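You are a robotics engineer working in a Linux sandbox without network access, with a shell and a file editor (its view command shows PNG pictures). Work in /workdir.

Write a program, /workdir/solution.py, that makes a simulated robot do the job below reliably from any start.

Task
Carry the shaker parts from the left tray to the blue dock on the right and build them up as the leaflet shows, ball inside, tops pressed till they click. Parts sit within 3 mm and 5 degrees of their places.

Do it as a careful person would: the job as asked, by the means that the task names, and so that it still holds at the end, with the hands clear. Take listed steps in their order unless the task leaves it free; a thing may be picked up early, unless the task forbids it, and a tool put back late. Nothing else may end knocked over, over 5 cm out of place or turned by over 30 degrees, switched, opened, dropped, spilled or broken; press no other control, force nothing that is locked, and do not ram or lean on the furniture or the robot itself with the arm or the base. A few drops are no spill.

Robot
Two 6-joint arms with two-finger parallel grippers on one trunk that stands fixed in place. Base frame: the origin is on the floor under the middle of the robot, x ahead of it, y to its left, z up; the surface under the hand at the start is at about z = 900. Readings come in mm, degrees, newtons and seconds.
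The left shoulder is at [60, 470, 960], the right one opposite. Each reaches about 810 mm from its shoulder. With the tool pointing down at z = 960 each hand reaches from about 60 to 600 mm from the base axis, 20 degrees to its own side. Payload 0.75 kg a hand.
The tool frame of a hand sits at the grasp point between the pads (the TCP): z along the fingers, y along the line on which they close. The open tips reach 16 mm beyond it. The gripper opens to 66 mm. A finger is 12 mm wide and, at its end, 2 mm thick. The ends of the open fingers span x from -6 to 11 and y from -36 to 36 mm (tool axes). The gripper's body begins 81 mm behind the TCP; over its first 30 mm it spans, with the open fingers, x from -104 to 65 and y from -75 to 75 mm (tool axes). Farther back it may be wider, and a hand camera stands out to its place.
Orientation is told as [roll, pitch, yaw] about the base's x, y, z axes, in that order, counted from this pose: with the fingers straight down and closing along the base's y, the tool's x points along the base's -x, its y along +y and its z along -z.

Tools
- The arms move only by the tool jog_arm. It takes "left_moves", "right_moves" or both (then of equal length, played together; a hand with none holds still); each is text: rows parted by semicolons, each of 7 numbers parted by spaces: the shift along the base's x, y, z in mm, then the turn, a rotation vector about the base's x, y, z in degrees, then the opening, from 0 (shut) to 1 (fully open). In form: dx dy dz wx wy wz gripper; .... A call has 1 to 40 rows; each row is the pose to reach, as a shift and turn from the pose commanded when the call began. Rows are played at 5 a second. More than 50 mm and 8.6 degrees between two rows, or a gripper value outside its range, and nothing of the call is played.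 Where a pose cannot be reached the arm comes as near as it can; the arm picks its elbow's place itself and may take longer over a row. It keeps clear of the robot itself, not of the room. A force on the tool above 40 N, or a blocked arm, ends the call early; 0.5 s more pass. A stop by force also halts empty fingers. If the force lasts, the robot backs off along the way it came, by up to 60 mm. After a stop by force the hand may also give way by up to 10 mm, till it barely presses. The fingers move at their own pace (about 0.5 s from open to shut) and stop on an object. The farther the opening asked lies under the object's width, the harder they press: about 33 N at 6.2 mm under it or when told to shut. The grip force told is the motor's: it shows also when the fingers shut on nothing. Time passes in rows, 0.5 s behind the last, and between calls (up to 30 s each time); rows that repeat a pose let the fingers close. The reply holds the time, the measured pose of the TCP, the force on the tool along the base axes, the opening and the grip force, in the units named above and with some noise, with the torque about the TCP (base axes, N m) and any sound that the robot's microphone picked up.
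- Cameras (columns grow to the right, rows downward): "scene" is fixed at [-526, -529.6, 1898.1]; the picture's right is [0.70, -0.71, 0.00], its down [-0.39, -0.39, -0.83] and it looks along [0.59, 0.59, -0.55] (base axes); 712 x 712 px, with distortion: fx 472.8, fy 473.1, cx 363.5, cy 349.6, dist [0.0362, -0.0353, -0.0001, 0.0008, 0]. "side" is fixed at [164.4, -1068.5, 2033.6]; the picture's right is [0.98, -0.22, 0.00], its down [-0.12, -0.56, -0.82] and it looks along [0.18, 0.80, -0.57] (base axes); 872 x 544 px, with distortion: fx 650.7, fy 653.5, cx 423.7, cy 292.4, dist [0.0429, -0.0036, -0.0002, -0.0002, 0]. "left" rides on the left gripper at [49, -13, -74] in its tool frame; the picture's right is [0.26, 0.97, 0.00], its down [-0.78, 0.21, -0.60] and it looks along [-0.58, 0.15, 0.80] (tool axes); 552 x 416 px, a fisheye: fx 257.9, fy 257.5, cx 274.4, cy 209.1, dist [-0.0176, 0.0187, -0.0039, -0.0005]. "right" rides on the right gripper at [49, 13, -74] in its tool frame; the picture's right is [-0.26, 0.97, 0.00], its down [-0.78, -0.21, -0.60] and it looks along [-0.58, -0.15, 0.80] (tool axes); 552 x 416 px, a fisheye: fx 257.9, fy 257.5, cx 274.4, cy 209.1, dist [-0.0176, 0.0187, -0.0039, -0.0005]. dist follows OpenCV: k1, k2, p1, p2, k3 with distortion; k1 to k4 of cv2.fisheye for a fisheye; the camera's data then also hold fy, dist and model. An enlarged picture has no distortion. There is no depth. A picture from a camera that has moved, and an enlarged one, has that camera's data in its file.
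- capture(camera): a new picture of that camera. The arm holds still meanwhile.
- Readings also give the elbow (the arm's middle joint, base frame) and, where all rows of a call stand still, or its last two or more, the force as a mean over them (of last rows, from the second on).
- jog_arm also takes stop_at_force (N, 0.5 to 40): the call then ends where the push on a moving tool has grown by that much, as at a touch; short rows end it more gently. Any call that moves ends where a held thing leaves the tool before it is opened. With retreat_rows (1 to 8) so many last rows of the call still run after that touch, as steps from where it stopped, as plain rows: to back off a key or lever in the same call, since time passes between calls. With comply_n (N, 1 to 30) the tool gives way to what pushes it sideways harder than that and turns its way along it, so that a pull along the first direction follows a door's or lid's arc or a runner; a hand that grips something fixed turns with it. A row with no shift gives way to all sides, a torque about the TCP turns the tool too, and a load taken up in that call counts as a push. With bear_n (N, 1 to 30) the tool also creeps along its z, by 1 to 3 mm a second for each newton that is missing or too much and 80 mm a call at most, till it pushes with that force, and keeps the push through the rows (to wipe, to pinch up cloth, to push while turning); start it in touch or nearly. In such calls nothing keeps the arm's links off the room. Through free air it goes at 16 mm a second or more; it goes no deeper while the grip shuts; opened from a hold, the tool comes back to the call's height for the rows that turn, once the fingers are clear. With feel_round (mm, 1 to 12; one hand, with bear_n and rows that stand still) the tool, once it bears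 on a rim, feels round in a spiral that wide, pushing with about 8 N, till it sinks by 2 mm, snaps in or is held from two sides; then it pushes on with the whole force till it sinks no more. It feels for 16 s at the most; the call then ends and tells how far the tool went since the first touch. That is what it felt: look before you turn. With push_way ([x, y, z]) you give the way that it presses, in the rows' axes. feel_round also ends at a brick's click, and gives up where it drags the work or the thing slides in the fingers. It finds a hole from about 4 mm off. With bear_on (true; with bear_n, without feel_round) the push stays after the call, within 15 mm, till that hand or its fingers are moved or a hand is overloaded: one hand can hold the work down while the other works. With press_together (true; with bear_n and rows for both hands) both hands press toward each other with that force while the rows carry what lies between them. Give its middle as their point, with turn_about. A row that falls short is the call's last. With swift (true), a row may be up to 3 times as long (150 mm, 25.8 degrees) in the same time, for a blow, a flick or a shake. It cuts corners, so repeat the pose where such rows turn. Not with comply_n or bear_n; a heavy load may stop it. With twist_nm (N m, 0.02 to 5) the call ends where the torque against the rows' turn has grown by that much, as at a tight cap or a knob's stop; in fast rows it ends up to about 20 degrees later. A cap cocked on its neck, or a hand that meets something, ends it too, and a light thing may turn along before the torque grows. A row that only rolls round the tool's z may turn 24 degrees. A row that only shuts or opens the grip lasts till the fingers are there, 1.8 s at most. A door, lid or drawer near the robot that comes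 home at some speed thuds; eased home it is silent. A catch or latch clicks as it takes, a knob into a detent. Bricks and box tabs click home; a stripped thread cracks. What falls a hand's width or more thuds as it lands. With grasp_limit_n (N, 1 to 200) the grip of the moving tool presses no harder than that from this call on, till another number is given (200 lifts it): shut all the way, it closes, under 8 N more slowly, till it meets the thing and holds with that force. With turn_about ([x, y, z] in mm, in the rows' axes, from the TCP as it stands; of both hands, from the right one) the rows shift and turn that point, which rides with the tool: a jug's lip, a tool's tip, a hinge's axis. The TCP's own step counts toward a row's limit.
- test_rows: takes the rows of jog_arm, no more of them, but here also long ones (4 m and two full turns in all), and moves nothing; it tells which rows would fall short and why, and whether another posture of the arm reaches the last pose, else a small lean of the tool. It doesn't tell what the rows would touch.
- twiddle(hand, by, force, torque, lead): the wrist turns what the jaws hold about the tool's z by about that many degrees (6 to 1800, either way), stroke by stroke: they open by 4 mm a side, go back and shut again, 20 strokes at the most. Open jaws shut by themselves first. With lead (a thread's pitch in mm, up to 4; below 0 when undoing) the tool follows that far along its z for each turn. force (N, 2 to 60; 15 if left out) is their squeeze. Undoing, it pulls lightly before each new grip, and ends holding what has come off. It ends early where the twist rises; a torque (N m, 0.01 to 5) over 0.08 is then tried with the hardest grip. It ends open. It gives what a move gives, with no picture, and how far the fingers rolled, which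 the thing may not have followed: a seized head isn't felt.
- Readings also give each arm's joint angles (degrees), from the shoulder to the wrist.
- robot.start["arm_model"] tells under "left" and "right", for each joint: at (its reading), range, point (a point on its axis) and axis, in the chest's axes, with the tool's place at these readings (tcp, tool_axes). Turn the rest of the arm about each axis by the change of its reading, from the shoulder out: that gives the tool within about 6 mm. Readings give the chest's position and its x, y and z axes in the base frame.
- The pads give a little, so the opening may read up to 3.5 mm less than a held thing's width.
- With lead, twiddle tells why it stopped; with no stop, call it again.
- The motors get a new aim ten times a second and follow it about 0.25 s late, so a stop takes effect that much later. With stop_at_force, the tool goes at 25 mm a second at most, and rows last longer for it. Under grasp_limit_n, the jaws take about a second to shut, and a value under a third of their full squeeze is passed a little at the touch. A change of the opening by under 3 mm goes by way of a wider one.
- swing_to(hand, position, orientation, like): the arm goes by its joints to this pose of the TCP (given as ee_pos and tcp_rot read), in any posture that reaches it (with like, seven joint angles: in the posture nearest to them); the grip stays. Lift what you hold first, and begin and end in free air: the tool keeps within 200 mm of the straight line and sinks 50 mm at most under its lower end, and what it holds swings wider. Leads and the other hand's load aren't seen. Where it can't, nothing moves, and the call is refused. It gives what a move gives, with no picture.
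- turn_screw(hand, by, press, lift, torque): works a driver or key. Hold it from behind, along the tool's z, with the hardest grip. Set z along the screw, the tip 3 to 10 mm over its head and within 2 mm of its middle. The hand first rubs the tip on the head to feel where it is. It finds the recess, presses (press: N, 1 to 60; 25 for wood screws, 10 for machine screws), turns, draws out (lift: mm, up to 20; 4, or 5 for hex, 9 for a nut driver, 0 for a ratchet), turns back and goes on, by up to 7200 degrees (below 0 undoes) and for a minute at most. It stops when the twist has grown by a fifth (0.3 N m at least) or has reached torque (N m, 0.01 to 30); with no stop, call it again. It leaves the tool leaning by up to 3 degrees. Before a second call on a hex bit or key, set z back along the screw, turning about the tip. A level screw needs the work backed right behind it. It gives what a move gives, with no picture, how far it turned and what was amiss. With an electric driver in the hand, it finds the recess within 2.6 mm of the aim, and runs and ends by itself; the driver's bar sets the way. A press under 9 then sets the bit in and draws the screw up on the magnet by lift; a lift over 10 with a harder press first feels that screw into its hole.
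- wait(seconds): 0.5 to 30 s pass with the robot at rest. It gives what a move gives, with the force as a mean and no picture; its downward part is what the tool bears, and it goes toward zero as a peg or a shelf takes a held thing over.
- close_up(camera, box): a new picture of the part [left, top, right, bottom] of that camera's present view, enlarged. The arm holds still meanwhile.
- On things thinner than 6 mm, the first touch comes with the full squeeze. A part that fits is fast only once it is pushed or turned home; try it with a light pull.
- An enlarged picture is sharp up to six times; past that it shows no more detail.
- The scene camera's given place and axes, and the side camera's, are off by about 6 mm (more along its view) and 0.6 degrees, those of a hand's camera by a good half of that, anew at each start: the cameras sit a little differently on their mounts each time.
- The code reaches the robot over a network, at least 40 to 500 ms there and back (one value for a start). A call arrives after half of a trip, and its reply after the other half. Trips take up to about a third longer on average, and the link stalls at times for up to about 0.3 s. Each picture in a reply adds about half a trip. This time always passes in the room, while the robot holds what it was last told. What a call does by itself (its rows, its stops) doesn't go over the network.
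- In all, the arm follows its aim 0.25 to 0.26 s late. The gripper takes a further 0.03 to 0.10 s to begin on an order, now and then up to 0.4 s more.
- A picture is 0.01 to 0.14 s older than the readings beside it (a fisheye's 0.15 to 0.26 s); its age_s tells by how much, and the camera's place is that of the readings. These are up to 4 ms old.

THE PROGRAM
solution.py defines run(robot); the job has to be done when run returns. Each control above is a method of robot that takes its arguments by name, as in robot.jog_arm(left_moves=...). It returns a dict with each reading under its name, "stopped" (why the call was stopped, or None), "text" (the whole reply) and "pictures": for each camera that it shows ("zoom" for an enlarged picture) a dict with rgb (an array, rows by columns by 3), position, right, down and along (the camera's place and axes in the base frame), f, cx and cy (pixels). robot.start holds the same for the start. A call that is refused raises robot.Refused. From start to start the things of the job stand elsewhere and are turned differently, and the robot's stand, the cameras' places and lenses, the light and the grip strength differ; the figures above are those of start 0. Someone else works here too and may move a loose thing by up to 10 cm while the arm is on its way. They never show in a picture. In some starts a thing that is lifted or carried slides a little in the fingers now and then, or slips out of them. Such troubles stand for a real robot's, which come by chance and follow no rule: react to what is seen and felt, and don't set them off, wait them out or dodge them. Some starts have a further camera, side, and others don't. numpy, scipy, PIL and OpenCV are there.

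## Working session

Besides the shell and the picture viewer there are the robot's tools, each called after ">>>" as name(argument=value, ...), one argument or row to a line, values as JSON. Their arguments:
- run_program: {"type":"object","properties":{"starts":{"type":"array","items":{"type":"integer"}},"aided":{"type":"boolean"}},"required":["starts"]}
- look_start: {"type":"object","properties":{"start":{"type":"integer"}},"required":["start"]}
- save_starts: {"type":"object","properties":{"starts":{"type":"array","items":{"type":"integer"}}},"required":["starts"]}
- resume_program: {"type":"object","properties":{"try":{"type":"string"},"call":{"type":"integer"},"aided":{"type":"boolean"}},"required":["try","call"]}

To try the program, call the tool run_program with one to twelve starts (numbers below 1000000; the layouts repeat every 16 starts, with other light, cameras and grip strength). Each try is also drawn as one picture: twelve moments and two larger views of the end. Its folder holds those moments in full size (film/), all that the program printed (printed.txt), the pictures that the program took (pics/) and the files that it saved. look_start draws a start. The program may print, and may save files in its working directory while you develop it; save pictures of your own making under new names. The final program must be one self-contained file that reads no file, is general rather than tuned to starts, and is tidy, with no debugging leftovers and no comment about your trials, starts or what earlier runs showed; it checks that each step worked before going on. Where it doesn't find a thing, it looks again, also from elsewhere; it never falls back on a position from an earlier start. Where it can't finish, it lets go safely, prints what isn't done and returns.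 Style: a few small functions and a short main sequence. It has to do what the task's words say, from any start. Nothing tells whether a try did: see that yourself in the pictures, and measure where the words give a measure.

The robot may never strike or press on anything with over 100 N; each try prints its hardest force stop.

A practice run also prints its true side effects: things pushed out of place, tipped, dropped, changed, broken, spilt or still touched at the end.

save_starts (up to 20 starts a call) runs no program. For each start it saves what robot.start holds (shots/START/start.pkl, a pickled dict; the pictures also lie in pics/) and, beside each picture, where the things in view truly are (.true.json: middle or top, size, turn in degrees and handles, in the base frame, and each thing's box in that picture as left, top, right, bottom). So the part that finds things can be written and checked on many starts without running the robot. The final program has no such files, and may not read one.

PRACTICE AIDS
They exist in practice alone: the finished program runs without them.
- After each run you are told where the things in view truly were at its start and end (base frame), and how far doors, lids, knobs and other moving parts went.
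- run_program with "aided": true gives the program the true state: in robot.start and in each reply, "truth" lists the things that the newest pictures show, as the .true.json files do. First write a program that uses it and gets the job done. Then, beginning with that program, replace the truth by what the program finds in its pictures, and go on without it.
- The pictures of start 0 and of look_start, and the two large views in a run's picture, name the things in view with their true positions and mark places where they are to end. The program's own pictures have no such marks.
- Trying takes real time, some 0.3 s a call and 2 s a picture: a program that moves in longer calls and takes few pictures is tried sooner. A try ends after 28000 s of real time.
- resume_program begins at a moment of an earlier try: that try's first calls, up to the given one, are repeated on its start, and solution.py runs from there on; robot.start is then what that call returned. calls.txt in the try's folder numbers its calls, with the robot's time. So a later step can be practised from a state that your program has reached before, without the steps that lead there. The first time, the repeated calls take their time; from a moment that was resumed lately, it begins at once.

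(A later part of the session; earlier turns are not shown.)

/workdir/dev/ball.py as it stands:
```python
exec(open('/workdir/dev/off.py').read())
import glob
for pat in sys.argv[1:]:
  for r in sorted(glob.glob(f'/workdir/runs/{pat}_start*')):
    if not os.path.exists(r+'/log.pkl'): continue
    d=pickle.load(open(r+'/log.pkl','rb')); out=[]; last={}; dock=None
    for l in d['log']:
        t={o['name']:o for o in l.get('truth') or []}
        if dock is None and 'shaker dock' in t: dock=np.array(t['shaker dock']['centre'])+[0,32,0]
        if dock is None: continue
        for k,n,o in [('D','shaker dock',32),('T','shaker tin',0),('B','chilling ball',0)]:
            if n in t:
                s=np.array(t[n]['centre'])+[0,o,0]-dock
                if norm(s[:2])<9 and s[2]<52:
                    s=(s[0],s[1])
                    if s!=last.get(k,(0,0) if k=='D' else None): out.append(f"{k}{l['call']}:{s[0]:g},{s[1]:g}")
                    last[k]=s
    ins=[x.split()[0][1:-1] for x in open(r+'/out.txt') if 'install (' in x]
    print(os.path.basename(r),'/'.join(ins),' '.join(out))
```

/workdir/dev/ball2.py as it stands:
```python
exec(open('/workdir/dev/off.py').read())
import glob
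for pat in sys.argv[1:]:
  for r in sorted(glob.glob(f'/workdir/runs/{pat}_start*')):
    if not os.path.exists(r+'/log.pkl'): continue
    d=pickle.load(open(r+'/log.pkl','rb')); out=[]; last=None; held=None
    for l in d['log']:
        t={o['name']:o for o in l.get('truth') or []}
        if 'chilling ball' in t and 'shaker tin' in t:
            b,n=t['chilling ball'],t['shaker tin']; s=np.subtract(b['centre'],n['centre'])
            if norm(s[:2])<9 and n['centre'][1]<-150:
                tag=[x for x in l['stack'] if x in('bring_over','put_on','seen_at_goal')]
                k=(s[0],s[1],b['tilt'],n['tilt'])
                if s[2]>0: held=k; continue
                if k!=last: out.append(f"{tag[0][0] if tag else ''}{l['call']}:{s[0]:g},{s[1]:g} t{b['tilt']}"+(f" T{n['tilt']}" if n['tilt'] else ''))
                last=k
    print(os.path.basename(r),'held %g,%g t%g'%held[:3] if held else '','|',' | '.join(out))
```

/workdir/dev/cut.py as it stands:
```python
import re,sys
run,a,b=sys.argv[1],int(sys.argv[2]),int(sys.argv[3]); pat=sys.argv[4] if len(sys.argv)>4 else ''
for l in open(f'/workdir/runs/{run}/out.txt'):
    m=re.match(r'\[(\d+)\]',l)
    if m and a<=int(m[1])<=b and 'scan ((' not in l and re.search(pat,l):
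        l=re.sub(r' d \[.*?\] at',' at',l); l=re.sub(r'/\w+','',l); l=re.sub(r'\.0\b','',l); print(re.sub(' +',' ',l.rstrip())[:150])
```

>>> run_program(
  starts=[4800,4801,4802,4803,4804,4805,4806,4807,4812,4815],
  aided=true,
)

```text
start 4800: the program ran to its end; ended at 939 s after 667 calls; force stops 0; side effects: none; picture: runs/031_start4800/film.png
truly, at the start (base frame, mm): shaker tin middle [351.0, 403.0, 957.0], turned -86.0 degrees; chilling ball middle [452.0, 402.0, 920.0], turned -67.0 degrees; copper jigger middle [394.0, 336.0, 939.0], turned 103.0 degrees; strainer top middle [365.0, 209.0, 930.0], turned -6.0 degrees; shaker cap middle [574.0, 373.0, 911.0], turned 25.0 degrees; plastic cup middle [400.0, 510.0, 944.0], turned -90.0 degrees; plastic cup middle [360.0, 610.0, 944.0], turned 60.0 degrees; drying tray middle [402.0, 311.0, 906.0], turned -86.0 degrees; plastic cup middle [510.0, 510.0, 944.0], turned 10.0 degrees; plastic cup middle [470.0, 600.0, 944.0], turned -40.0 degrees; shaker dock middle [420.0, -370.0, 920.0], turned -90.0 degrees; tall glass middle [400.0, 740.0, 975.0], turned -90.0 degrees; jigger middle [600.0, 630.0, 944.0], turned -90.0 degrees; lane one send button middle [650.0, 437.0, 902.0], slid to -0.0 (shut 0.0, open 2.0); lid middle [580.0, 750.0, 1129.0], turned -70.0 degrees; lane five send button middle [629.0, -494.0, 902.0], slid to -0.0 (shut 0.0, open 2.0)
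truly, at the end (base frame, mm): shaker tin middle [421.0, -337.0, 969.0], turned -172.0 degrees; chilling ball middle [420.0, -336.0, 936.0], turned -136.0 degrees; copper jigger middle [421.0, -415.0, 951.0], turned 65.0 degrees; strainer top middle [421.0, -337.0, 1039.0], turned -60.0 degrees; shaker cap middle [421.0, -337.0, 1062.0], turned -50.0 degrees; plastic cup middle [400.0, 510.0, 944.0], turned -90.0 degrees; plastic cup middle [360.0, 610.0, 944.0], turned 60.0 degrees; shaker dock middle [420.0, -370.0, 920.0], turned -90.0 degrees; drying tray middle [402.0, 311.0, 906.0], turned -86.0 degrees; plastic cup middle [510.0, 510.0, 944.0], turned 10.0 degrees; plastic cup middle [470.0, 600.0, 944.0], turned -40.0 degrees; tall glass middle [400.0, 740.0, 975.0], turned -90.0 degrees
truly, parts that move: lane one send button slides from 0 (shut) to 2 (open) mm: -0 at the start, -0 to -0 on the way, -0 at the end; lane five send button slides from 0 (shut) to 2 (open) mm: -0 at the start, -0 to -0 on the way, -0 at the end; lane four send button slides from 0 (shut) to 2 (open) mm: -0 at the start, -0 to -0 on the way, -0 at the end; lane three send button slides from 0 (shut) to 2 (open) mm: -0 at the start, -0 to -0 on the way, -0 at the end; lane six send button slides from 0 (shut) to 2 (open) mm: -0 at the start, -0 to -0 on the way, -0 at the end; lane two send button slides from 0 (shut) to 2 (open) mm: -0 at the start, -0 to -0 on the way, -0 at the end; shaker lid turns from 0 (shut) to 100 (open) degrees: 100 at the start, 100 to 100 on the way, 100 at the end
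The shaker is built.

start 4801: the program ran to its end; ended at 958 s after 690 calls; force stops 0; side effects: none; picture: runs/031_start4801/film.png
truly, at the start (base frame, mm): shaker tin middle [588.0, 390.0, 953.0], turned 57.0 degrees; chilling ball middle [487.0, 454.0, 920.0], turned 18.0 degrees; copper jigger middle [537.0, 42.0, 935.0], turned 157.0 degrees; strainer top middle [447.0, 254.0, 930.0], turned -135.0 degrees; shaker cap middle [376.0, 454.0, 915.0], turned 140.0 degrees; drying tray middle [447.0, 341.0, 906.0], turned -90.0 degrees; shaker dock middle [470.0, -320.0, 920.0], turned -90.0 degrees; plastic cup middle [450.0, 560.0, 944.0], turned -90.0 degrees; sponge middle [420.0, -760.0, 916.0]; plastic cup middle [560.0, 560.0, 944.0], turned 10.0 degrees
truly, at the end (base frame, mm): shaker tin middle [470.0, -287.0, 969.0], turned -10.0 degrees; chilling ball middle [469.0, -288.0, 936.0], turned -147.0 degrees; copper jigger middle [470.0, -365.0, 951.0], turned 129.0 degrees; strainer top middle [470.0, -287.0, 1039.0], turned -92.0 degrees; shaker cap middle [470.0, -287.0, 1062.0], turned -103.0 degrees; plastic cup middle [450.0, 560.0, 944.0], turned -90.0 degrees; shaker dock middle [470.0, -320.0, 920.0], turned -90.0 degrees; drying tray middle [447.0, 341.0, 906.0], turned -90.0 degrees; plastic cup middle [410.0, 660.0, 944.0], turned 60.0 degrees; plastic cup middle [560.0, 560.0, 944.0], turned 10.0 degrees; plastic cup middle [520.0, 650.0, 944.0], turned -40.0 degrees
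truly, parts that move: lane four send button slides from 0 (shut) to 2 (open) mm: -0 at the start, -0 to -0 on the way, -0 at the end; lane five send button slides from 0 (shut) to 2 (open) mm: -0 at the start, -0 to -0 on the way, -0 at the end; lane three send button slides from 0 (shut) to 2 (open) mm: -0 at the start, -0 to -0 on the way, -0 at the end; lane six send button slides from 0 (shut) to 2 (open) mm: -0 at the start, -0 to -0 on the way, -0 at the end; lane two send button slides from 0 (shut) to 2 (open) mm: -0 at the start, -0 to -0 on the way, -0 at the end; lane one send button slides from 0 (shut) to 2 (open) mm: -0 at the start, -0 to -0 on the way, -0 at the end; shaker lid turns from 0 (shut) to 100 (open) degrees: 100 at the start, 100 to 100 on the way, 100 at the end
The shaker is built.

start 4802: the program ran to its end; ended at 944 s after 694 calls; force stops 0; side effects: none; picture: runs/031_start4802/film.png
truly, at the start (base frame, mm): shaker tin middle [421.0, 320.0, 957.0], turned -156.0 degrees; chilling ball middle [514.0, 359.0, 916.0], turned 33.0 degrees; copper jigger middle [301.0, 334.0, 939.0], turned 41.0 degrees; strainer top middle [407.0, 167.0, 926.0], turned 40.0 degrees; shaker cap middle [240.0, 415.0, 911.0], turned -57.0 degrees; plastic cup middle [350.0, 610.0, 944.0], turned -90.0 degrees; drying tray middle [355.0, 385.0, 906.0], turned -90.0 degrees; plastic cup middle [460.0, 610.0, 944.0], turned 10.0 degrees; shaker dock middle [370.0, -270.0, 920.0], turned -90.0 degrees; plastic cup middle [310.0, 710.0, 944.0], turned 60.0 degrees; plastic cup middle [420.0, 700.0, 944.0], turned -40.0 degrees; sponge middle [320.0, -710.0, 916.0]; lane five send button middle [579.0, -394.0, 902.0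], slid to -0.0 (shut 0.0, open 2.0); lane one send button middle [600.0, 537.0, 902.0], slid to -0.0 (shut 0.0, open 2.0); lane two send button middle [571.0, 302.0, 902.0], slid to -0.0 (shut 0.0, open 2.0); jigger middle [550.0, 730.0, 944.0], turned -90.0 degrees
truly, at the end (base frame, mm): shaker tin middle [371.0, -238.0, 969.0], turned 149.0 degrees; chilling ball middle [367.0, -240.0, 936.0], turned -32.0 degrees; copper jigger middle [371.0, -315.0, 951.0], turned 43.0 degrees; strainer top middle [371.0, -238.0, 1039.0], turned 4.0 degrees; shaker cap middle [371.0, -238.0, 1062.0], turned -136.0 degrees; drying tray middle [355.0, 385.0, 906.0], turned -90.0 degrees; plastic cup middle [350.0, 610.0, 944.0], turned -90.0 degrees; shaker dock middle [370.0, -270.0, 920.0], turned -90.0 degrees; plastic cup middle [460.0, 610.0, 944.0], turned 10.0 degrees; plastic cup middle [310.0, 710.0, 944.0], turned 60.0 degrees; sponge middle [320.0, -710.0, 916.0]; plastic cup middle [420.0, 700.0, 944.0], turned -40.0 degrees; lane five send button middle [579.0, -394.0, 902.0], slid to -0.0 (shut 0.0, open 2.0)
truly, parts that move: lane five send button slides from 0 (shut) to 2 (open) mm: -0 at the start, -0 to -0 on the way, -0 at the end; lane one send button slides from 0 (shut) to 2 (open) mm: -0 at the start, -0 to -0 on the way, -0 at the end; lane two send button slides from 0 (shut) to 2 (open) mm: -0 at the start, -0 to -0 on the way, -0 at the end; lane six send button slides from 0 (shut) to 2 (open) mm: -0 at the start, -0 to -0 on the way, -0 at the end; lane four send button slides from 0 (shut) to 2 (open) mm: -0 at the start, -0 to -0 on the way, -0 at the end; lane three send button slides from 0 (shut) to 2 (open) mm: -0 at the start, -0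 to -0 on the way, -0 at the end
Mishap: the tin does not show where it was expected.
The shaker is built.

start 4803: the program ran to its end; ended at 926 s after 580 calls; force stops 0; side effects: none; picture: runs/031_start4803/film.png
truly, at the start (base frame, mm): shaker tin middle [252.0, 371.0, 953.0], turned -40.0 degrees; chilling ball middle [361.0, 292.0, 920.0], turned -59.0 degrees; copper jigger middle [431.0, -8.0, 935.0], turned 92.0 degrees; strainer top middle [288.0, 87.0, 930.0], turned -110.0 degrees; shaker cap middle [362.0, 66.0, 915.0], turned -100.0 degrees; drying tray middle [341.0, 177.0, 906.0], turned -89.0 degrees; plastic cup middle [350.0, 410.0, 944.0], turned -90.0 degrees; plastic cup middle [460.0, 410.0, 944.0], turned 10.0 degrees; lane two send button middle [571.0, 102.0, 902.0], slid to -0.0 (shut 0.0, open 2.0); lane three send button middle [557.0, -130.0, 902.0], slid to -0.0 (shut 0.0, open 2.0); plastic cup middle [310.0, 510.0, 944.0], turned 60.0 degrees; plastic cup middle [420.0, 500.0, 944.0], turned -40.0 degrees; lane one send button middle [600.0, 336.0, 902.0], slid to -0.0 (shut 0.0, open 2.0)
truly, at the end (base frame, mm): shaker tin middle [371.0, -438.0, 969.0], turned 167.0 degrees; chilling ball middle [371.0, -437.0, 936.0], turned 98.0 degrees; copper jigger middle [370.0, -514.0, 951.0], turned 125.0 degrees; strainer top middle [371.0, -438.0, 1039.0], turned -173.0 degrees; shaker cap middle [371.0, -438.0, 1062.0], turned 169.0 degrees; plastic cup middle [310.0, 510.0, 944.0], turned 60.0 degrees; plastic cup middle [350.0, 410.0, 944.0], turned -90.0 degrees; shaker dock middle [370.0, -470.0, 920.0], turned -90.0 degrees; plastic cup middle [420.0, 500.0, 944.0], turned -40.0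 degrees; tall glass middle [350.0, 640.0, 975.0], turned -90.0 degrees; plastic cup middle [460.0, 410.0, 944.0], turned 10.0 degrees; lid middle [530.0, 650.0, 1129.0], turned -70.0 degrees; drying tray middle [341.0, 177.0, 906.0], turned -89.0 degrees; orange juice bottle middle [530.0, 650.0, 1016.0], turned -70.0 degrees; jigger middle [550.0, 530.0, 944.0], turned -90.0 degrees; lane four send button middle [561.0, -362.0, 902.0], slid to -0.0 (shut 0.0, open 2.0)
truly, parts that move: lane two send button slides from 0 (shut) to 2 (open) mm: -0 at the start, -0 to -0 on the way, -0 at the end; lane three send button slides from 0 (shut) to 2 (open) mm: -0 at the start, -0 to -0 on the way, -0 at the end; lane one send button slides from 0 (shut) to 2 (open) mm: -0 at the start, -0 to -0 on the way, -0 at the end; lane four send button slides from 0 (shut) to 2 (open) mm: -0 at the start, -0 to -0 on the way, -0 at the end; lane five send button slides from 0 (shut) to 2 (open) mm: -0 at the start, -0 to -0 on the way, -0 at the end; lane six send button slides from 0 (shut) to 2 (open) mm: -0 at the start, -0 to -0 on the way, -0 at the end
Mishap: the tin does not show where it was expected.
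The shaker is built.

start 4804: the program ran to its end; ended at 1635 s after 1006 calls; force stops 0; side effects: none; picture: runs/031_start4804/film.png
truly, at the start (base frame, mm): shaker tin middle [360.0, 380.0, 957.0], turned -90.0 degrees; chilling ball middle [456.0, 403.0, 920.0], turned -147.0 degrees; copper jigger middle [534.0, 162.0, 935.0], turned -84.0 degrees; strainer top middle [372.0, 227.0, 930.0], turned 91.0 degrees; shaker cap middle [285.0, 202.0, 911.0], turned 43.0 degrees; shaker dock middle [420.0, -370.0, 920.0], turned -90.0 degrees; drying tray middle [405.0, 285.0, 906.0], turned -90.0 degrees; plastic cup middle [400.0, 510.0, 944.0], turned -90.0 degrees; plastic cup middle [360.0, 610.0, 944.0], turned 60.0 degrees; plastic cup middle [510.0, 510.0, 944.0], turned 10.0 degrees; lane five send button middle [629.0, -494.0, 902.0], slid to -0.0 (shut 0.0, open 2.0); plastic cup middle [470.0, 600.0, 944.0], turned -40.0 degrees; sponge middle [370.0, -810.0, 916.0]
truly, at the end (base frame, mm): shaker tin middle [421.0, -337.0, 969.0], turned 122.0 degrees; chilling ball middle [420.0, -337.0, 936.0], turned -161.0 degrees; copper jigger middle [419.0, -415.0, 951.0], turned 6.0 degrees; strainer top middle [421.0, -337.0, 1039.0], turned 31.0 degrees; shaker cap middle [421.0, -337.0, 1062.0], turned -50.0 degrees; plastic cup middle [400.0, 510.0, 944.0], turned -90.0 degrees; plastic cup middle [360.0, 610.0, 944.0], turned 60.0 degrees; shaker dock middle [420.0, -370.0, 920.0], turned -90.0 degrees; drying tray middle [405.0, 285.0, 906.0], turned -90.0 degrees; plastic cup middle [510.0, 510.0, 944.0], turned 10.0 degrees; plastic cup middle [470.0, 600.0, 944.0], turned -40.0 degrees; tall glass middle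 [400.0, 740.0, 975.0], turned -90.0 degrees
truly, parts that move: lane five send button slides from 0 (shut) to 2 (open) mm: -0 at the start, -0 to -0 on the way, -0 at the end; lane four send button slides from 0 (shut) to 2 (open) mm: -0 at the start, -0 to -0 on the way, -0 at the end; lane three send button slides from 0 (shut) to 2 (open) mm: -0 at the start, -0 to -0 on the way, -0 at the end; lane six send button slides from 0 (shut) to 2 (open) mm: -0 at the start, -0 to -0 on the way, -0 at the end; lane two send button slides from 0 (shut) to 2 (open) mm: -0 at the start, -0 to -0 on the way, -0 at the end; lane one send button slides from 0 (shut) to 2 (open) mm: -0 at the start, -0 to -0 on the way, -0 at the end
Mishap: the tin does not show where it was expected.
Mishap: the right arm was stopped: stopped in row 10 (right hand): the held thing left the tool; the commanded pose is now the measured one.
Mishap: the jigger is not in the right hand.
Mishap: the right arm was stopped: stopped in row 1 (right hand): the held thing left the tool; the commanded pose is now the measured one.
Mishap: the right arm was stopped: stopped in row 11 (right hand): the held thing left the tool; the commanded pose is now the measured one.
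Mishap: the right arm was stopped: stopped in row 6 (right hand): the held thing left the tool; the commanded pose is now the measured one.
Mishap: the jigger is not in the right hand.
Mishap: the right arm was stopped: stopped in row 1 (right hand): the held thing left the tool; the commanded pose is now the measured one.
The shaker is built.

start 4805: the program ran to its end; ended at 882 s after 659 calls; force stops 0; side effects: none; picture: runs/031_start4805/film.png
truly, at the start (base frame, mm): shaker tin middle [433.0, 377.0, 957.0], turned -18.0 degrees; chilling ball middle [557.0, 342.0, 916.0], turned 44.0 degrees; copper jigger middle [550.0, 192.0, 935.0], turned 174.0 degrees; strainer top middle [365.0, 181.0, 930.0], turned -89.0 degrees; shaker cap middle [406.0, 249.0, 915.0], turned -11.0 degrees; tall glass middle [400.0, 740.0, 975.0], turned -90.0 degrees; plastic cup middle [360.0, 610.0, 944.0], turned 60.0 degrees; shaker dock middle [420.0, -370.0, 920.0], turned -90.0 degrees; plastic cup middle [470.0, 600.0, 944.0], turned -40.0 degrees; lid middle [580.0, 750.0, 1129.0], turned -70.0 degrees; plastic cup middle [400.0, 510.0, 944.0], turned -90.0 degrees; orange juice bottle middle [580.0, 750.0, 1016.0], turned -70.0 degrees; lane five send button middle [629.0, -494.0, 902.0], slid to -0.0 (shut 0.0, open 2.0); sponge middle [370.0, -810.0, 916.0]; plastic cup middle [510.0, 510.0, 944.0], turned 10.0 degrees; jigger middle [600.0, 630.0, 944.0], turned -90.0 degrees
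truly, at the end (base frame, mm): shaker tin middle [421.0, -338.0, 969.0], turned -108.0 degrees; chilling ball middle [422.0, -338.0, 936.0], turned -46.0 degrees; copper jigger middle [419.0, -415.0, 951.0], turned 175.0 degrees; strainer top middle [421.0, -338.0, 1039.0], turned -151.0 degrees; shaker cap middle [421.0, -338.0, 1062.0], turned -85.0 degrees; plastic cup middle [400.0, 510.0, 944.0], turned -90.0 degrees; plastic cup middle [360.0, 610.0, 944.0], turned 60.0 degrees; shaker dock middle [420.0, -370.0, 920.0], turned -90.0 degrees; drying tray middle [398.0, 272.0, 906.0], turned -89.0 degrees; plastic cup middle [510.0, 510.0, 944.0], turned 10.0 degrees; plastic cup middle [470.0, 600.0, 944.0], turned -40.0 degrees; tall glass middle [400.0, 740.0, 975.0], turned -90.0 degrees
truly, parts that move: lane five send button slides from 0 (shut) to 2 (open) mm: -0 at the start, -0 to -0 on the way, -0 at the end; lane four send button slides from 0 (shut) to 2 (open) mm: -0 at the start, -0 to -0 on the way, -0 at the end; lane three send button slides from 0 (shut) to 2 (open) mm: -0 at the start, -0 to -0 on the way, -0 at the end; lane six send button slides from 0 (shut) to 2 (open) mm: -0 at the start, -0 to -0 on the way, -0 at the end; lane two send button slides from 0 (shut) to 2 (open) mm: -0 at the start, -0 to -0 on the way, -0 at the end; lane one send button slides from 0 (shut) to 2 (open) mm: -0 at the start, -0 to -0 on the way, -0 at the end
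The shaker is built.

start 4806: the program ran to its end; ended at 1140 s after 773 calls; force stops 0; side effects: none; picture: runs/031_start4806/film.png
truly, at the start (base frame, mm): shaker tin middle [573.0, 245.0, 953.0], turned 57.0 degrees; chilling ball middle [438.0, 339.0, 920.0], turned -12.0 degrees; copper jigger middle [288.0, 140.0, 935.0], turned -180.0 degrees; strainer top middle [417.0, 52.0, 926.0], turned -171.0 degrees; shaker cap middle [528.0, 337.0, 911.0], turned -56.0 degrees; drying tray middle [405.0, 235.0, 906.0], turned -90.0 degrees; plastic cup middle [400.0, 460.0, 944.0], turned -90.0 degrees; plastic cup middle [510.0, 460.0, 944.0], turned 10.0 degrees; plastic cup middle [360.0, 560.0, 944.0], turned 60.0 degrees; plastic cup middle [470.0, 550.0, 944.0], turned -40.0 degrees; lane three send button middle [607.0, -80.0, 902.0], slid to -0.0 (shut 0.0, open 2.0); lane two send button middle [621.0, 152.0, 902.0], slid to -0.0 (shut 0.0, open 2.0); lane one send button middle [650.0, 387.0, 902.0], slid to -0.0 (shut 0.0, open 2.0); shaker dock middle [420.0, -420.0, 920.0], turned -90.0 degrees
truly, at the end (base frame, mm): shaker tin middle [421.0, -388.0, 969.0], turned -26.0 degrees; chilling ball middle [422.0, -392.0, 936.0], turned 164.0 degrees; copper jigger middle [421.0, -465.0, 951.0], turned 89.0 degrees; strainer top middle [421.0, -388.0, 1039.0], turned 137.0 degrees; shaker cap middle [421.0, -388.0, 1062.0], turned 119.0 degrees; plastic cup middle [400.0, 460.0, 944.0], turned -90.0 degrees; plastic cup middle [360.0, 560.0, 944.0], turned 60.0 degrees; shaker dock middle [420.0, -420.0, 920.0], turned -90.0 degrees; plastic cup middle [470.0, 550.0, 944.0], turned -40.0 degrees; plastic cup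 middle [510.0, 460.0, 944.0], turned 10.0 degrees; tall glass middle [400.0, 690.0, 975.0], turned -90.0 degrees; drying tray middle [405.0, 235.0, 906.0], turned -90.0 degrees; lid middle [580.0, 700.0, 1129.0], turned -70.0 degrees
truly, parts that move: lane three send button slides from 0 (shut) to 2 (open) mm: -0 at the start, -0 to -0 on the way, -0 at the end; lane two send button slides from 0 (shut) to 2 (open) mm: -0 at the start, -0 to -0 on the way, -0 at the end; lane one send button slides from 0 (shut) to 2 (open) mm: -0 at the start, -0 to -0 on the way, -0 at the end; lane four send button slides from 0 (shut) to 2 (open) mm: -0 at the start, -0 to -0 on the way, -0 at the end; lane five send button slides from 0 (shut) to 2 (open) mm: -0 at the start, -0 to -0 on the way, -0 at the end; shaker lid turns from 0 (shut) to 100 (open) degrees: 100 at the start, 100 to 100 on the way, 100 at the end; lane six send button slides from 0 (shut) to 2 (open) mm: -0 at the start, -0 to -0 on the way, -0 at the end
Mishap: the right arm was stopped: stopped in row 11 (right hand): the held thing left the tool; the commanded pose is now the measured one.
Mishap: the tin does not show where it was expected.
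Mishap: the tin is not in the right hand.
Mishap: the right arm was stopped: stopped in row 1 (right hand): the held thing left the tool; the commanded pose is now the measured one.
Mishap: the left arm was stopped: stopped in row 7 (left hand): the held thing left the tool; the commanded pose is now the measured one.
The shaker is built.

start 4807: the program ran to its end; ended at 1064 s after 684 calls; force stops 0; side effects: none; picture: runs/031_start4807/film.png
truly, at the start (base frame, mm): shaker tin middle [442.0, 134.0, 957.0], turned 178.0 degrees; chilling ball middle [566.0, 285.0, 916.0], turned -116.0 degrees; copper jigger middle [379.0, 320.0, 939.0], turned -178.0 degrees; strainer top middle [355.0, 150.0, 930.0], turned -91.0 degrees; shaker cap middle [532.0, 179.0, 911.0], turned 161.0 degrees; drying tray middle [392.0, 240.0, 906.0], turned -91.0 degrees; plastic cup middle [400.0, 460.0, 944.0], turned -90.0 degrees; plastic cup middle [510.0, 460.0, 944.0], turned 10.0 degrees; plastic cup middle [360.0, 560.0, 944.0], turned 60.0 degrees; plastic cup middle [470.0, 550.0, 944.0], turned -40.0 degrees; lane two send button middle [621.0, 152.0, 902.0], slid to -0.0 (shut 0.0, open 2.0); lane three send button middle [607.0, -80.0, 902.0], slid to -0.0 (shut 0.0, open 2.0); lane one send button middle [650.0, 386.0, 902.0], slid to -0.0 (shut 0.0, open 2.0); shaker dock middle [420.0, -420.0, 920.0], turned -90.0 degrees
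truly, at the end (base frame, mm): shaker tin middle [421.0, -388.0, 969.0], turned 112.0 degrees; chilling ball middle [420.0, -388.0, 936.0], turned 168.0 degrees; copper jigger middle [379.0, 320.0, 939.0], turned -178.0 degrees; strainer top middle [355.0, 150.0, 930.0], turned -91.0 degrees; shaker cap middle [532.0, 179.0, 911.0], turned 161.0 degrees; plastic cup middle [400.0, 460.0, 944.0], turned -90.0 degrees; plastic cup middle [360.0, 560.0, 944.0], turned 60.0 degrees; shaker dock middle [420.0, -420.0, 920.0], turned -90.0 degrees; plastic cup middle [470.0, 550.0, 944.0], turned -40.0 degrees; plastic cup middle [510.0, 460.0, 944.0], turned 10.0 degrees; drying tray middle [392.0, 240.0, 906.0], turned -91.0 degrees; tall glass middle [400.0, 690.0, 975.0], turned -90.0 degrees; lid middle [580.0, 700.0, 1129.0], turned -70.0 degrees
truly, parts that move: lane two send button slides from 0 (shut) to 2 (open) mm: -0 at the start, -0 to -0 on the way, -0 at the end; lane three send button slides from 0 (shut) to 2 (open) mm: -0 at the start, -0 to -0 on the way, -0 at the end; lane one send button slides from 0 (shut) to 2 (open) mm: -0 at the start, -0 to -0 on the way, -0 at the end; lane four send button slides from 0 (shut) to 2 (open) mm: -0 at the start, -0 to -0 on the way, -0 at the end; lane five send button slides from 0 (shut) to 2 (open) mm: -0 at the start, -0 to -0 on the way, -0 at the end
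Mishap: the strainer does not show where it was expected.
Mishap: the strainer does not show where it was expected.
Mishap: the strainer does not show where it was expected.
Mishap: the strainer does not show where it was expected.
Mishap: the strainer does not show where it was expected.
Mishap: the strainer does not show where it was expected.
Mishap: the strainer does not show where it was expected.
Mishap: the strainer does not show where it was expected.
Mishap: the strainer does not show where it was expected.
Mishap: the strainer does not show where it was expected.
Giving up: too many mishaps with the strainer.
Not done: strainer, cap, jigger.

start 4812: the program ran to its end; ended at 883 s after 613 calls; force stops 0; side effects: none; picture: runs/031_start4812/film.png
truly, at the start (base frame, mm): shaker tin middle [309.0, 379.0, 957.0], turned 9.0 degrees; chilling ball middle [513.0, 366.0, 916.0], turned -16.0 degrees; copper jigger middle [492.0, 101.0, 935.0], turned -179.0 degrees; strainer top middle [330.0, 206.0, 930.0], turned -144.0 degrees; shaker cap middle [445.0, -11.0, 911.0], turned 32.0 degrees; drying tray middle [341.0, 296.0, 906.0], turned -91.0 degrees; shaker dock middle [370.0, -370.0, 920.0], turned -90.0 degrees; lane two send button middle [571.0, 202.0, 902.0], slid to -0.0 (shut 0.0, open 2.0); plastic cup middle [350.0, 510.0, 944.0], turned -90.0 degrees; lane five send button middle [579.0, -494.0, 902.0], slid to -0.0 (shut 0.0, open 2.0); plastic cup middle [460.0, 510.0, 944.0], turned 10.0 degrees; lane three send button middle [557.0, -30.0, 902.0], slid to -0.0 (shut 0.0, open 2.0); sponge middle [320.0, -810.0, 916.0]; lane four send button middle [561.0, -261.0, 902.0], slid to -0.0 (shut 0.0, open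 2.0); lane one send button middle [600.0, 437.0, 902.0], slid to -0.0 (shut 0.0, open 2.0); plastic cup middle [310.0, 610.0, 944.0], turned 60.0 degrees
truly, at the end (base frame, mm): shaker tin middle [371.0, -337.0, 969.0], turned -67.0 degrees; chilling ball middle [369.0, -337.0, 936.0], turned -100.0 degrees; copper jigger middle [369.0, -415.0, 951.0], turned -167.0 degrees; strainer top middle [371.0, -337.0, 1039.0], turned 163.0 degrees; shaker cap middle [371.0, -337.0, 1062.0], turned 1.0 degrees; plastic cup middle [350.0, 510.0, 944.0], turned -90.0 degrees; shaker dock middle [370.0, -370.0, 920.0], turned -90.0 degrees; plastic cup middle [310.0, 610.0, 944.0], turned 60.0 degrees; drying tray middle [341.0, 296.0, 906.0], turned -91.0 degrees; plastic cup middle [460.0, 510.0, 944.0], turned 10.0 degrees; plastic cup middle [420.0, 600.0, 944.0], turned -40.0 degrees; tall glass middle [350.0, 740.0, 975.0], turned -90.0 degrees; lid middle [530.0, 750.0, 1129.0], turned -70.0 degrees
truly, parts that move: lane two send button slides from 0 (shut) to 2 (open) mm: -0 at the start, -0 to -0 on the way, -0 at the end; lane five send button slides from 0 (shut) to 2 (open) mm: -0 at the start, -0 to -0 on the way, -0 at the end; lane three send button slides from 0 (shut) to 2 (open) mm: -0 at the start, -0 to -0 on the way, -0 at the end; lane four send button slides from 0 (shut) to 2 (open) mm: -0 at the start, -0 to -0 on the way, -0 at the end; lane one send button slides from 0 (shut) to 2 (open) mm: -0 at the start, -0 to -0 on the way, -0 at the end; shaker lid turns from 0 (shut) to 100 (open) degrees: 100 at the start, 100 to 100 on the way, 100 at the end; lane six send button slides from 0 (shut) to 2 (open) mm: -0 at the start, -0 to -0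 on the way, -0 at the end
The shaker is built.

start 4815: the program ran to its end; ended at 1331 s after 832 calls; force stops 0; side effects: none; picture: runs/031_start4815/film.png
truly, at the start (base frame, mm): shaker tin middle [343.0, 303.0, 957.0], turned -156.0 degrees; chilling ball middle [470.0, 307.0, 920.0], turned -164.0 degrees; copper jigger middle [562.0, 233.0, 935.0], turned -171.0 degrees; strainer top middle [370.0, 145.0, 930.0], turned -90.0 degrees; shaker cap middle [325.0, 24.0, 911.0], turned -3.0 degrees; drying tray middle [405.0, 235.0, 906.0], turned -90.0 degrees; plastic cup middle [400.0, 460.0, 944.0], turned -90.0 degrees; plastic cup middle [510.0, 460.0, 944.0], turned 10.0 degrees; plastic cup middle [360.0, 560.0, 944.0], turned 60.0 degrees; plastic cup middle [470.0, 550.0, 944.0], turned -40.0 degrees; lane two send button middle [621.0, 152.0, 902.0], slid to -0.0 (shut 0.0, open 2.0); lane three send button middle [607.0, -80.0, 902.0], slid to -0.0 (shut 0.0, open 2.0); lane one send button middle [650.0, 386.0, 902.0], slid to -0.0 (shut 0.0, open 2.0); shaker dock middle [420.0, -420.0, 920.0], turned -90.0 degrees
truly, at the end (base frame, mm): shaker tin middle [421.0, -388.0, 969.0], turned 106.0 degrees; chilling ball middle [420.0, -387.0, 936.0], turned 95.0 degrees; copper jigger middle [419.0, -465.0, 951.0], turned 14.0 degrees; strainer top middle [421.0, -388.0, 1039.0], turned -153.0 degrees; shaker cap middle [421.0, -388.0, 1062.0], turned -55.0 degrees; plastic cup middle [400.0, 460.0, 944.0], turned -90.0 degrees; plastic cup middle [360.0, 560.0, 944.0], turned 60.0 degrees; shaker dock middle [420.0, -420.0, 920.0], turned -90.0 degrees; plastic cup middle [470.0, 550.0, 944.0], turned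 -40.0 degrees; plastic cup middle [510.0, 460.0, 944.0], turned 10.0 degrees; tall glass middle [400.0, 690.0, 975.0], turned -90.0 degrees; drying tray middle [405.0, 235.0, 906.0], turned -90.0 degrees; lid middle [580.0, 700.0, 1129.0], turned -70.0 degrees
truly, parts that move: lane two send button slides from 0 (shut) to 2 (open) mm: -0 at the start, -0 to -0 on the way, -0 at the end; lane three send button slides from 0 (shut) to 2 (open) mm: -0 at the start, -0 to -0 on the way, -0 at the end; lane one send button slides from 0 (shut) to 2 (open) mm: -0 at the start, -0 to -0 on the way, -0 at the end; lane four send button slides from 0 (shut) to 2 (open) mm: -0 at the start, -0 to -0 on the way, -0 at the end; lane five send button slides from 0 (shut) to 2 (open) mm: -0 at the start, -0 to -0 on the way, -0 at the end; shaker lid turns from 0 (shut) to 100 (open) degrees: 100 at the start, 100 to 100 on the way, 100 at the end; lane six send button slides from 0 (shut) to 2 (open) mm: -0 at the start, -0 to -0 on the way, -0 at the end
Mishap: the right arm was stopped: stopped in row 6 (right hand): the held thing left the tool; the commanded pose is now the measured one.
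Mishap: the right arm was stopped: stopped in row 1 (right hand): the held thing left the tool; the commanded pose is now the measured one.
Mishap: the strainer does not show where it was expected.
Mishap: the strainer is not in the right hand.
Mishap: the right arm was stopped: stopped in row 1 (right hand): the held thing left the tool; the commanded pose is now the measured one.
Mishap: the left arm was stopped: stopped in row 2 (left hand): the held thing left the tool; the commanded pose is now the measured one.
The shaker is built.
```

```bash
cd /workdir; python dev/ball2.py 031; python dev/ball.py 031
```

```text
031_start4800 held -1,0 t1 | s318:-1,1 t2 | s429:-1,1 t3 | s554:-1,1 t5
031_start4801 held -1,0 t0 | s347:0,0 t0 | p447:0,0 t2 | s465:-1,0 t4 | p561:-1,-1 t4
031_start4802 held -3,-2 t1 | s364:-3,-1 t2 | p455:-3,-2 t3 | s470:-4,-1 t5 | p567:-4,-2 t4 | s580:-4,-2 t6
031_start4803 held -3,0 t1 | s374:-1,0 t1 | s443:-1,1 t2 | p504:-1,1 t3 | s517:0,1 t4
031_start4804 held -1,0 t6 | s465:-1,-1 t6 | p560:-1,0 t5 | p673:-1,0 t4
031_start4805 held 0,1 t1 | s341:0,0 t2 | p430:0,0 t1 | s443:1,0 t1 | s555:1,0 t2
031_start4806 held -2,0 t0 | s422:0,0 t0 | s495:1,-4 t17
031_start4807 held -2,1 t1 | s317:-1,0 t1
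031_start4812 held -2,0 t2 | s330:0,1 t2 | p428:0,1 t3 | s443:-1,0 t4 | p493:-1,0 t5 | s505:-2,0 t8
031_start4815 held -2,0 t1 | s375:-1,1 t0 | p531:0,0 t1 | s546:-1,1 t2
031_start4800 206/318/429/554/663 T197:1,1 T206:1,0 B318:0,1 T412:1,1 B412:0,2
031_start4801 235/347/465/577/686 T224:1,1 T235:0,1 B347:0,1 B465:-1,1 B561:-1,0
031_start4802 246/364/470/580/690 T236:1,0 B364:-2,-1 B455:-2,-2 B470:-3,-1 B567:-3,-2
031_start4803 255/374/443/517/576 T246:1,0 B374:0,0 B443:0,1 B517:1,1
031_start4804 352/465/577/684/1002 T342:1,1 B465:0,0 B560:0,1
031_start4805 223/341/443/555/655 T211:2,0 T220:1,-1 T341:1,0 B341:1,0 B443:2,0
031_start4806 310/422/495/609/769 T301:1,0 B422:1,0 B495:2,-4
031_start4807 196/317 T186:2,0 T196:1,0 B317:0,0
031_start4812 206/330/443/505/609 T196:2,0 T206:1,0 B330:1,1 T443:1,1 B443:0,1 B505:-1,1
031_start4815 258/375/546/621/828 T248:1,-1 B375:0,0 T531:1,0 B531:1,0 B546:0,1
```

```bash
cd /workdir && ls && wc -l src/*.py && python dev/cut.py 031_start4807 300 400 | cut -c1-220 | head -150
```

```text
dev
lay.py
mont.py
pics
runs
shots
solution.py
src
src_018
src_027
src_old
start0
v
   94 src/a_geometry.py
  168 src/b_shapes.py
  233 src/c_vision.py
  253 src/d_arm.py
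   54 src/e_calibration.py
  256 src/f_scene.py
  146 src/g_handling.py
  199 src/h_job.py
 1403 total
[301] landed [-0.23 0.26 8. ] 2.8
[303] #73 r check_hold ball 0.97 at [ 430.8 -385.9 1025.3] lean 0.2 ([419, -387, 1025], 1)
[310] landed [-0.19 -0.4 -0.85] 2.5
[317] #74 r seen_at_goal ball 1.00 at [ 432.9 -385.5 936.7] lean 0.3 ([420, -388, 936], 1)
[317] seen_at_goal ('ball', True)
[317] install ('ball', 455)
[322] #76 l notice strainer 0.84 at [359.7 152.5 929.6] lean 0.1 ([355, 150, 930], 0)
[326] #78 l notice strainer 0.52 at [359.9 153.6 929.8] lean 0 ([355, 150, 930], 0)
[327] #79 l notice jigger 0.97 at [382.1 323.9 940. ] lean 0.2 ([379, 320, 939], 0)
[327] plan ('right', 'strainer', '455.7', 'tilt 65')
[330] free_spot [362.18 30. 923.16]
[330] plan ('left', 'strainer', '20.9', 'tilt 10')
[330] plan ('right', 'strainer', '455.9', 'tilt 65')
[334] #81 l pick strainer 0.80 at [359.5 153. 929.6] lean 0.1 ([355, 150, 930], 0)
[338] #82 l pick strainer 0.74 at [359.6 153.3 929.6] lean 0.2 ([355, 150, 930], 0)
[345] #83 l pick strainer 0.00 at [359.6 153.3 929.6] lean 0.2 ([355, 150, 930], 0)
[345] PRINT Mishap: the strainer does not show where it was expected.
[361] #87 l notice strainer 0.79 at [359.8 152.7 929.6] lean 0.1 ([355, 150, 930], 0)
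[362] #88 l notice cap 0.60 at [535.3 184.7 911.8] lean 0 ([532, 179, 911], 0)
[366] #90 l notice strainer 0.49 at [359.6 153.4 929.8] lean 0 ([355, 150, 930], 0)
[367] #91 l notice cup 0.58 at [268.1 123.7 944. ] lean 0.2
[371] #93 l notice strainer 0.82 at [359.7 151.9 929.9] lean 0.1 ([355, 150, 930], 0)
[371] plan ('right', 'strainer', '3215', 'tilt 45')
[374] free_spot [362.18 30. 923.16]
[374] plan ('left', 'strainer', '29.3', 'tilt 10')
[374] plan ('right', 'strainer', '3215.3', 'tilt 45')
[378] #95 l pick strainer 0.55 at [359.5 152.6 929.9] lean 0.1 ([355, 150, 930], 0)
[382] #96 l pick strainer 0.45 at [359.4 153.5 929.9] lean 0 ([355, 150, 930], 0)
[386] #97 l pick strainer 0.00 at [359.4 153.5 929.9] lean 0 ([355, 150, 930], 0)
[386] PRINT Mishap: the strainer does not show where it was expected.
```

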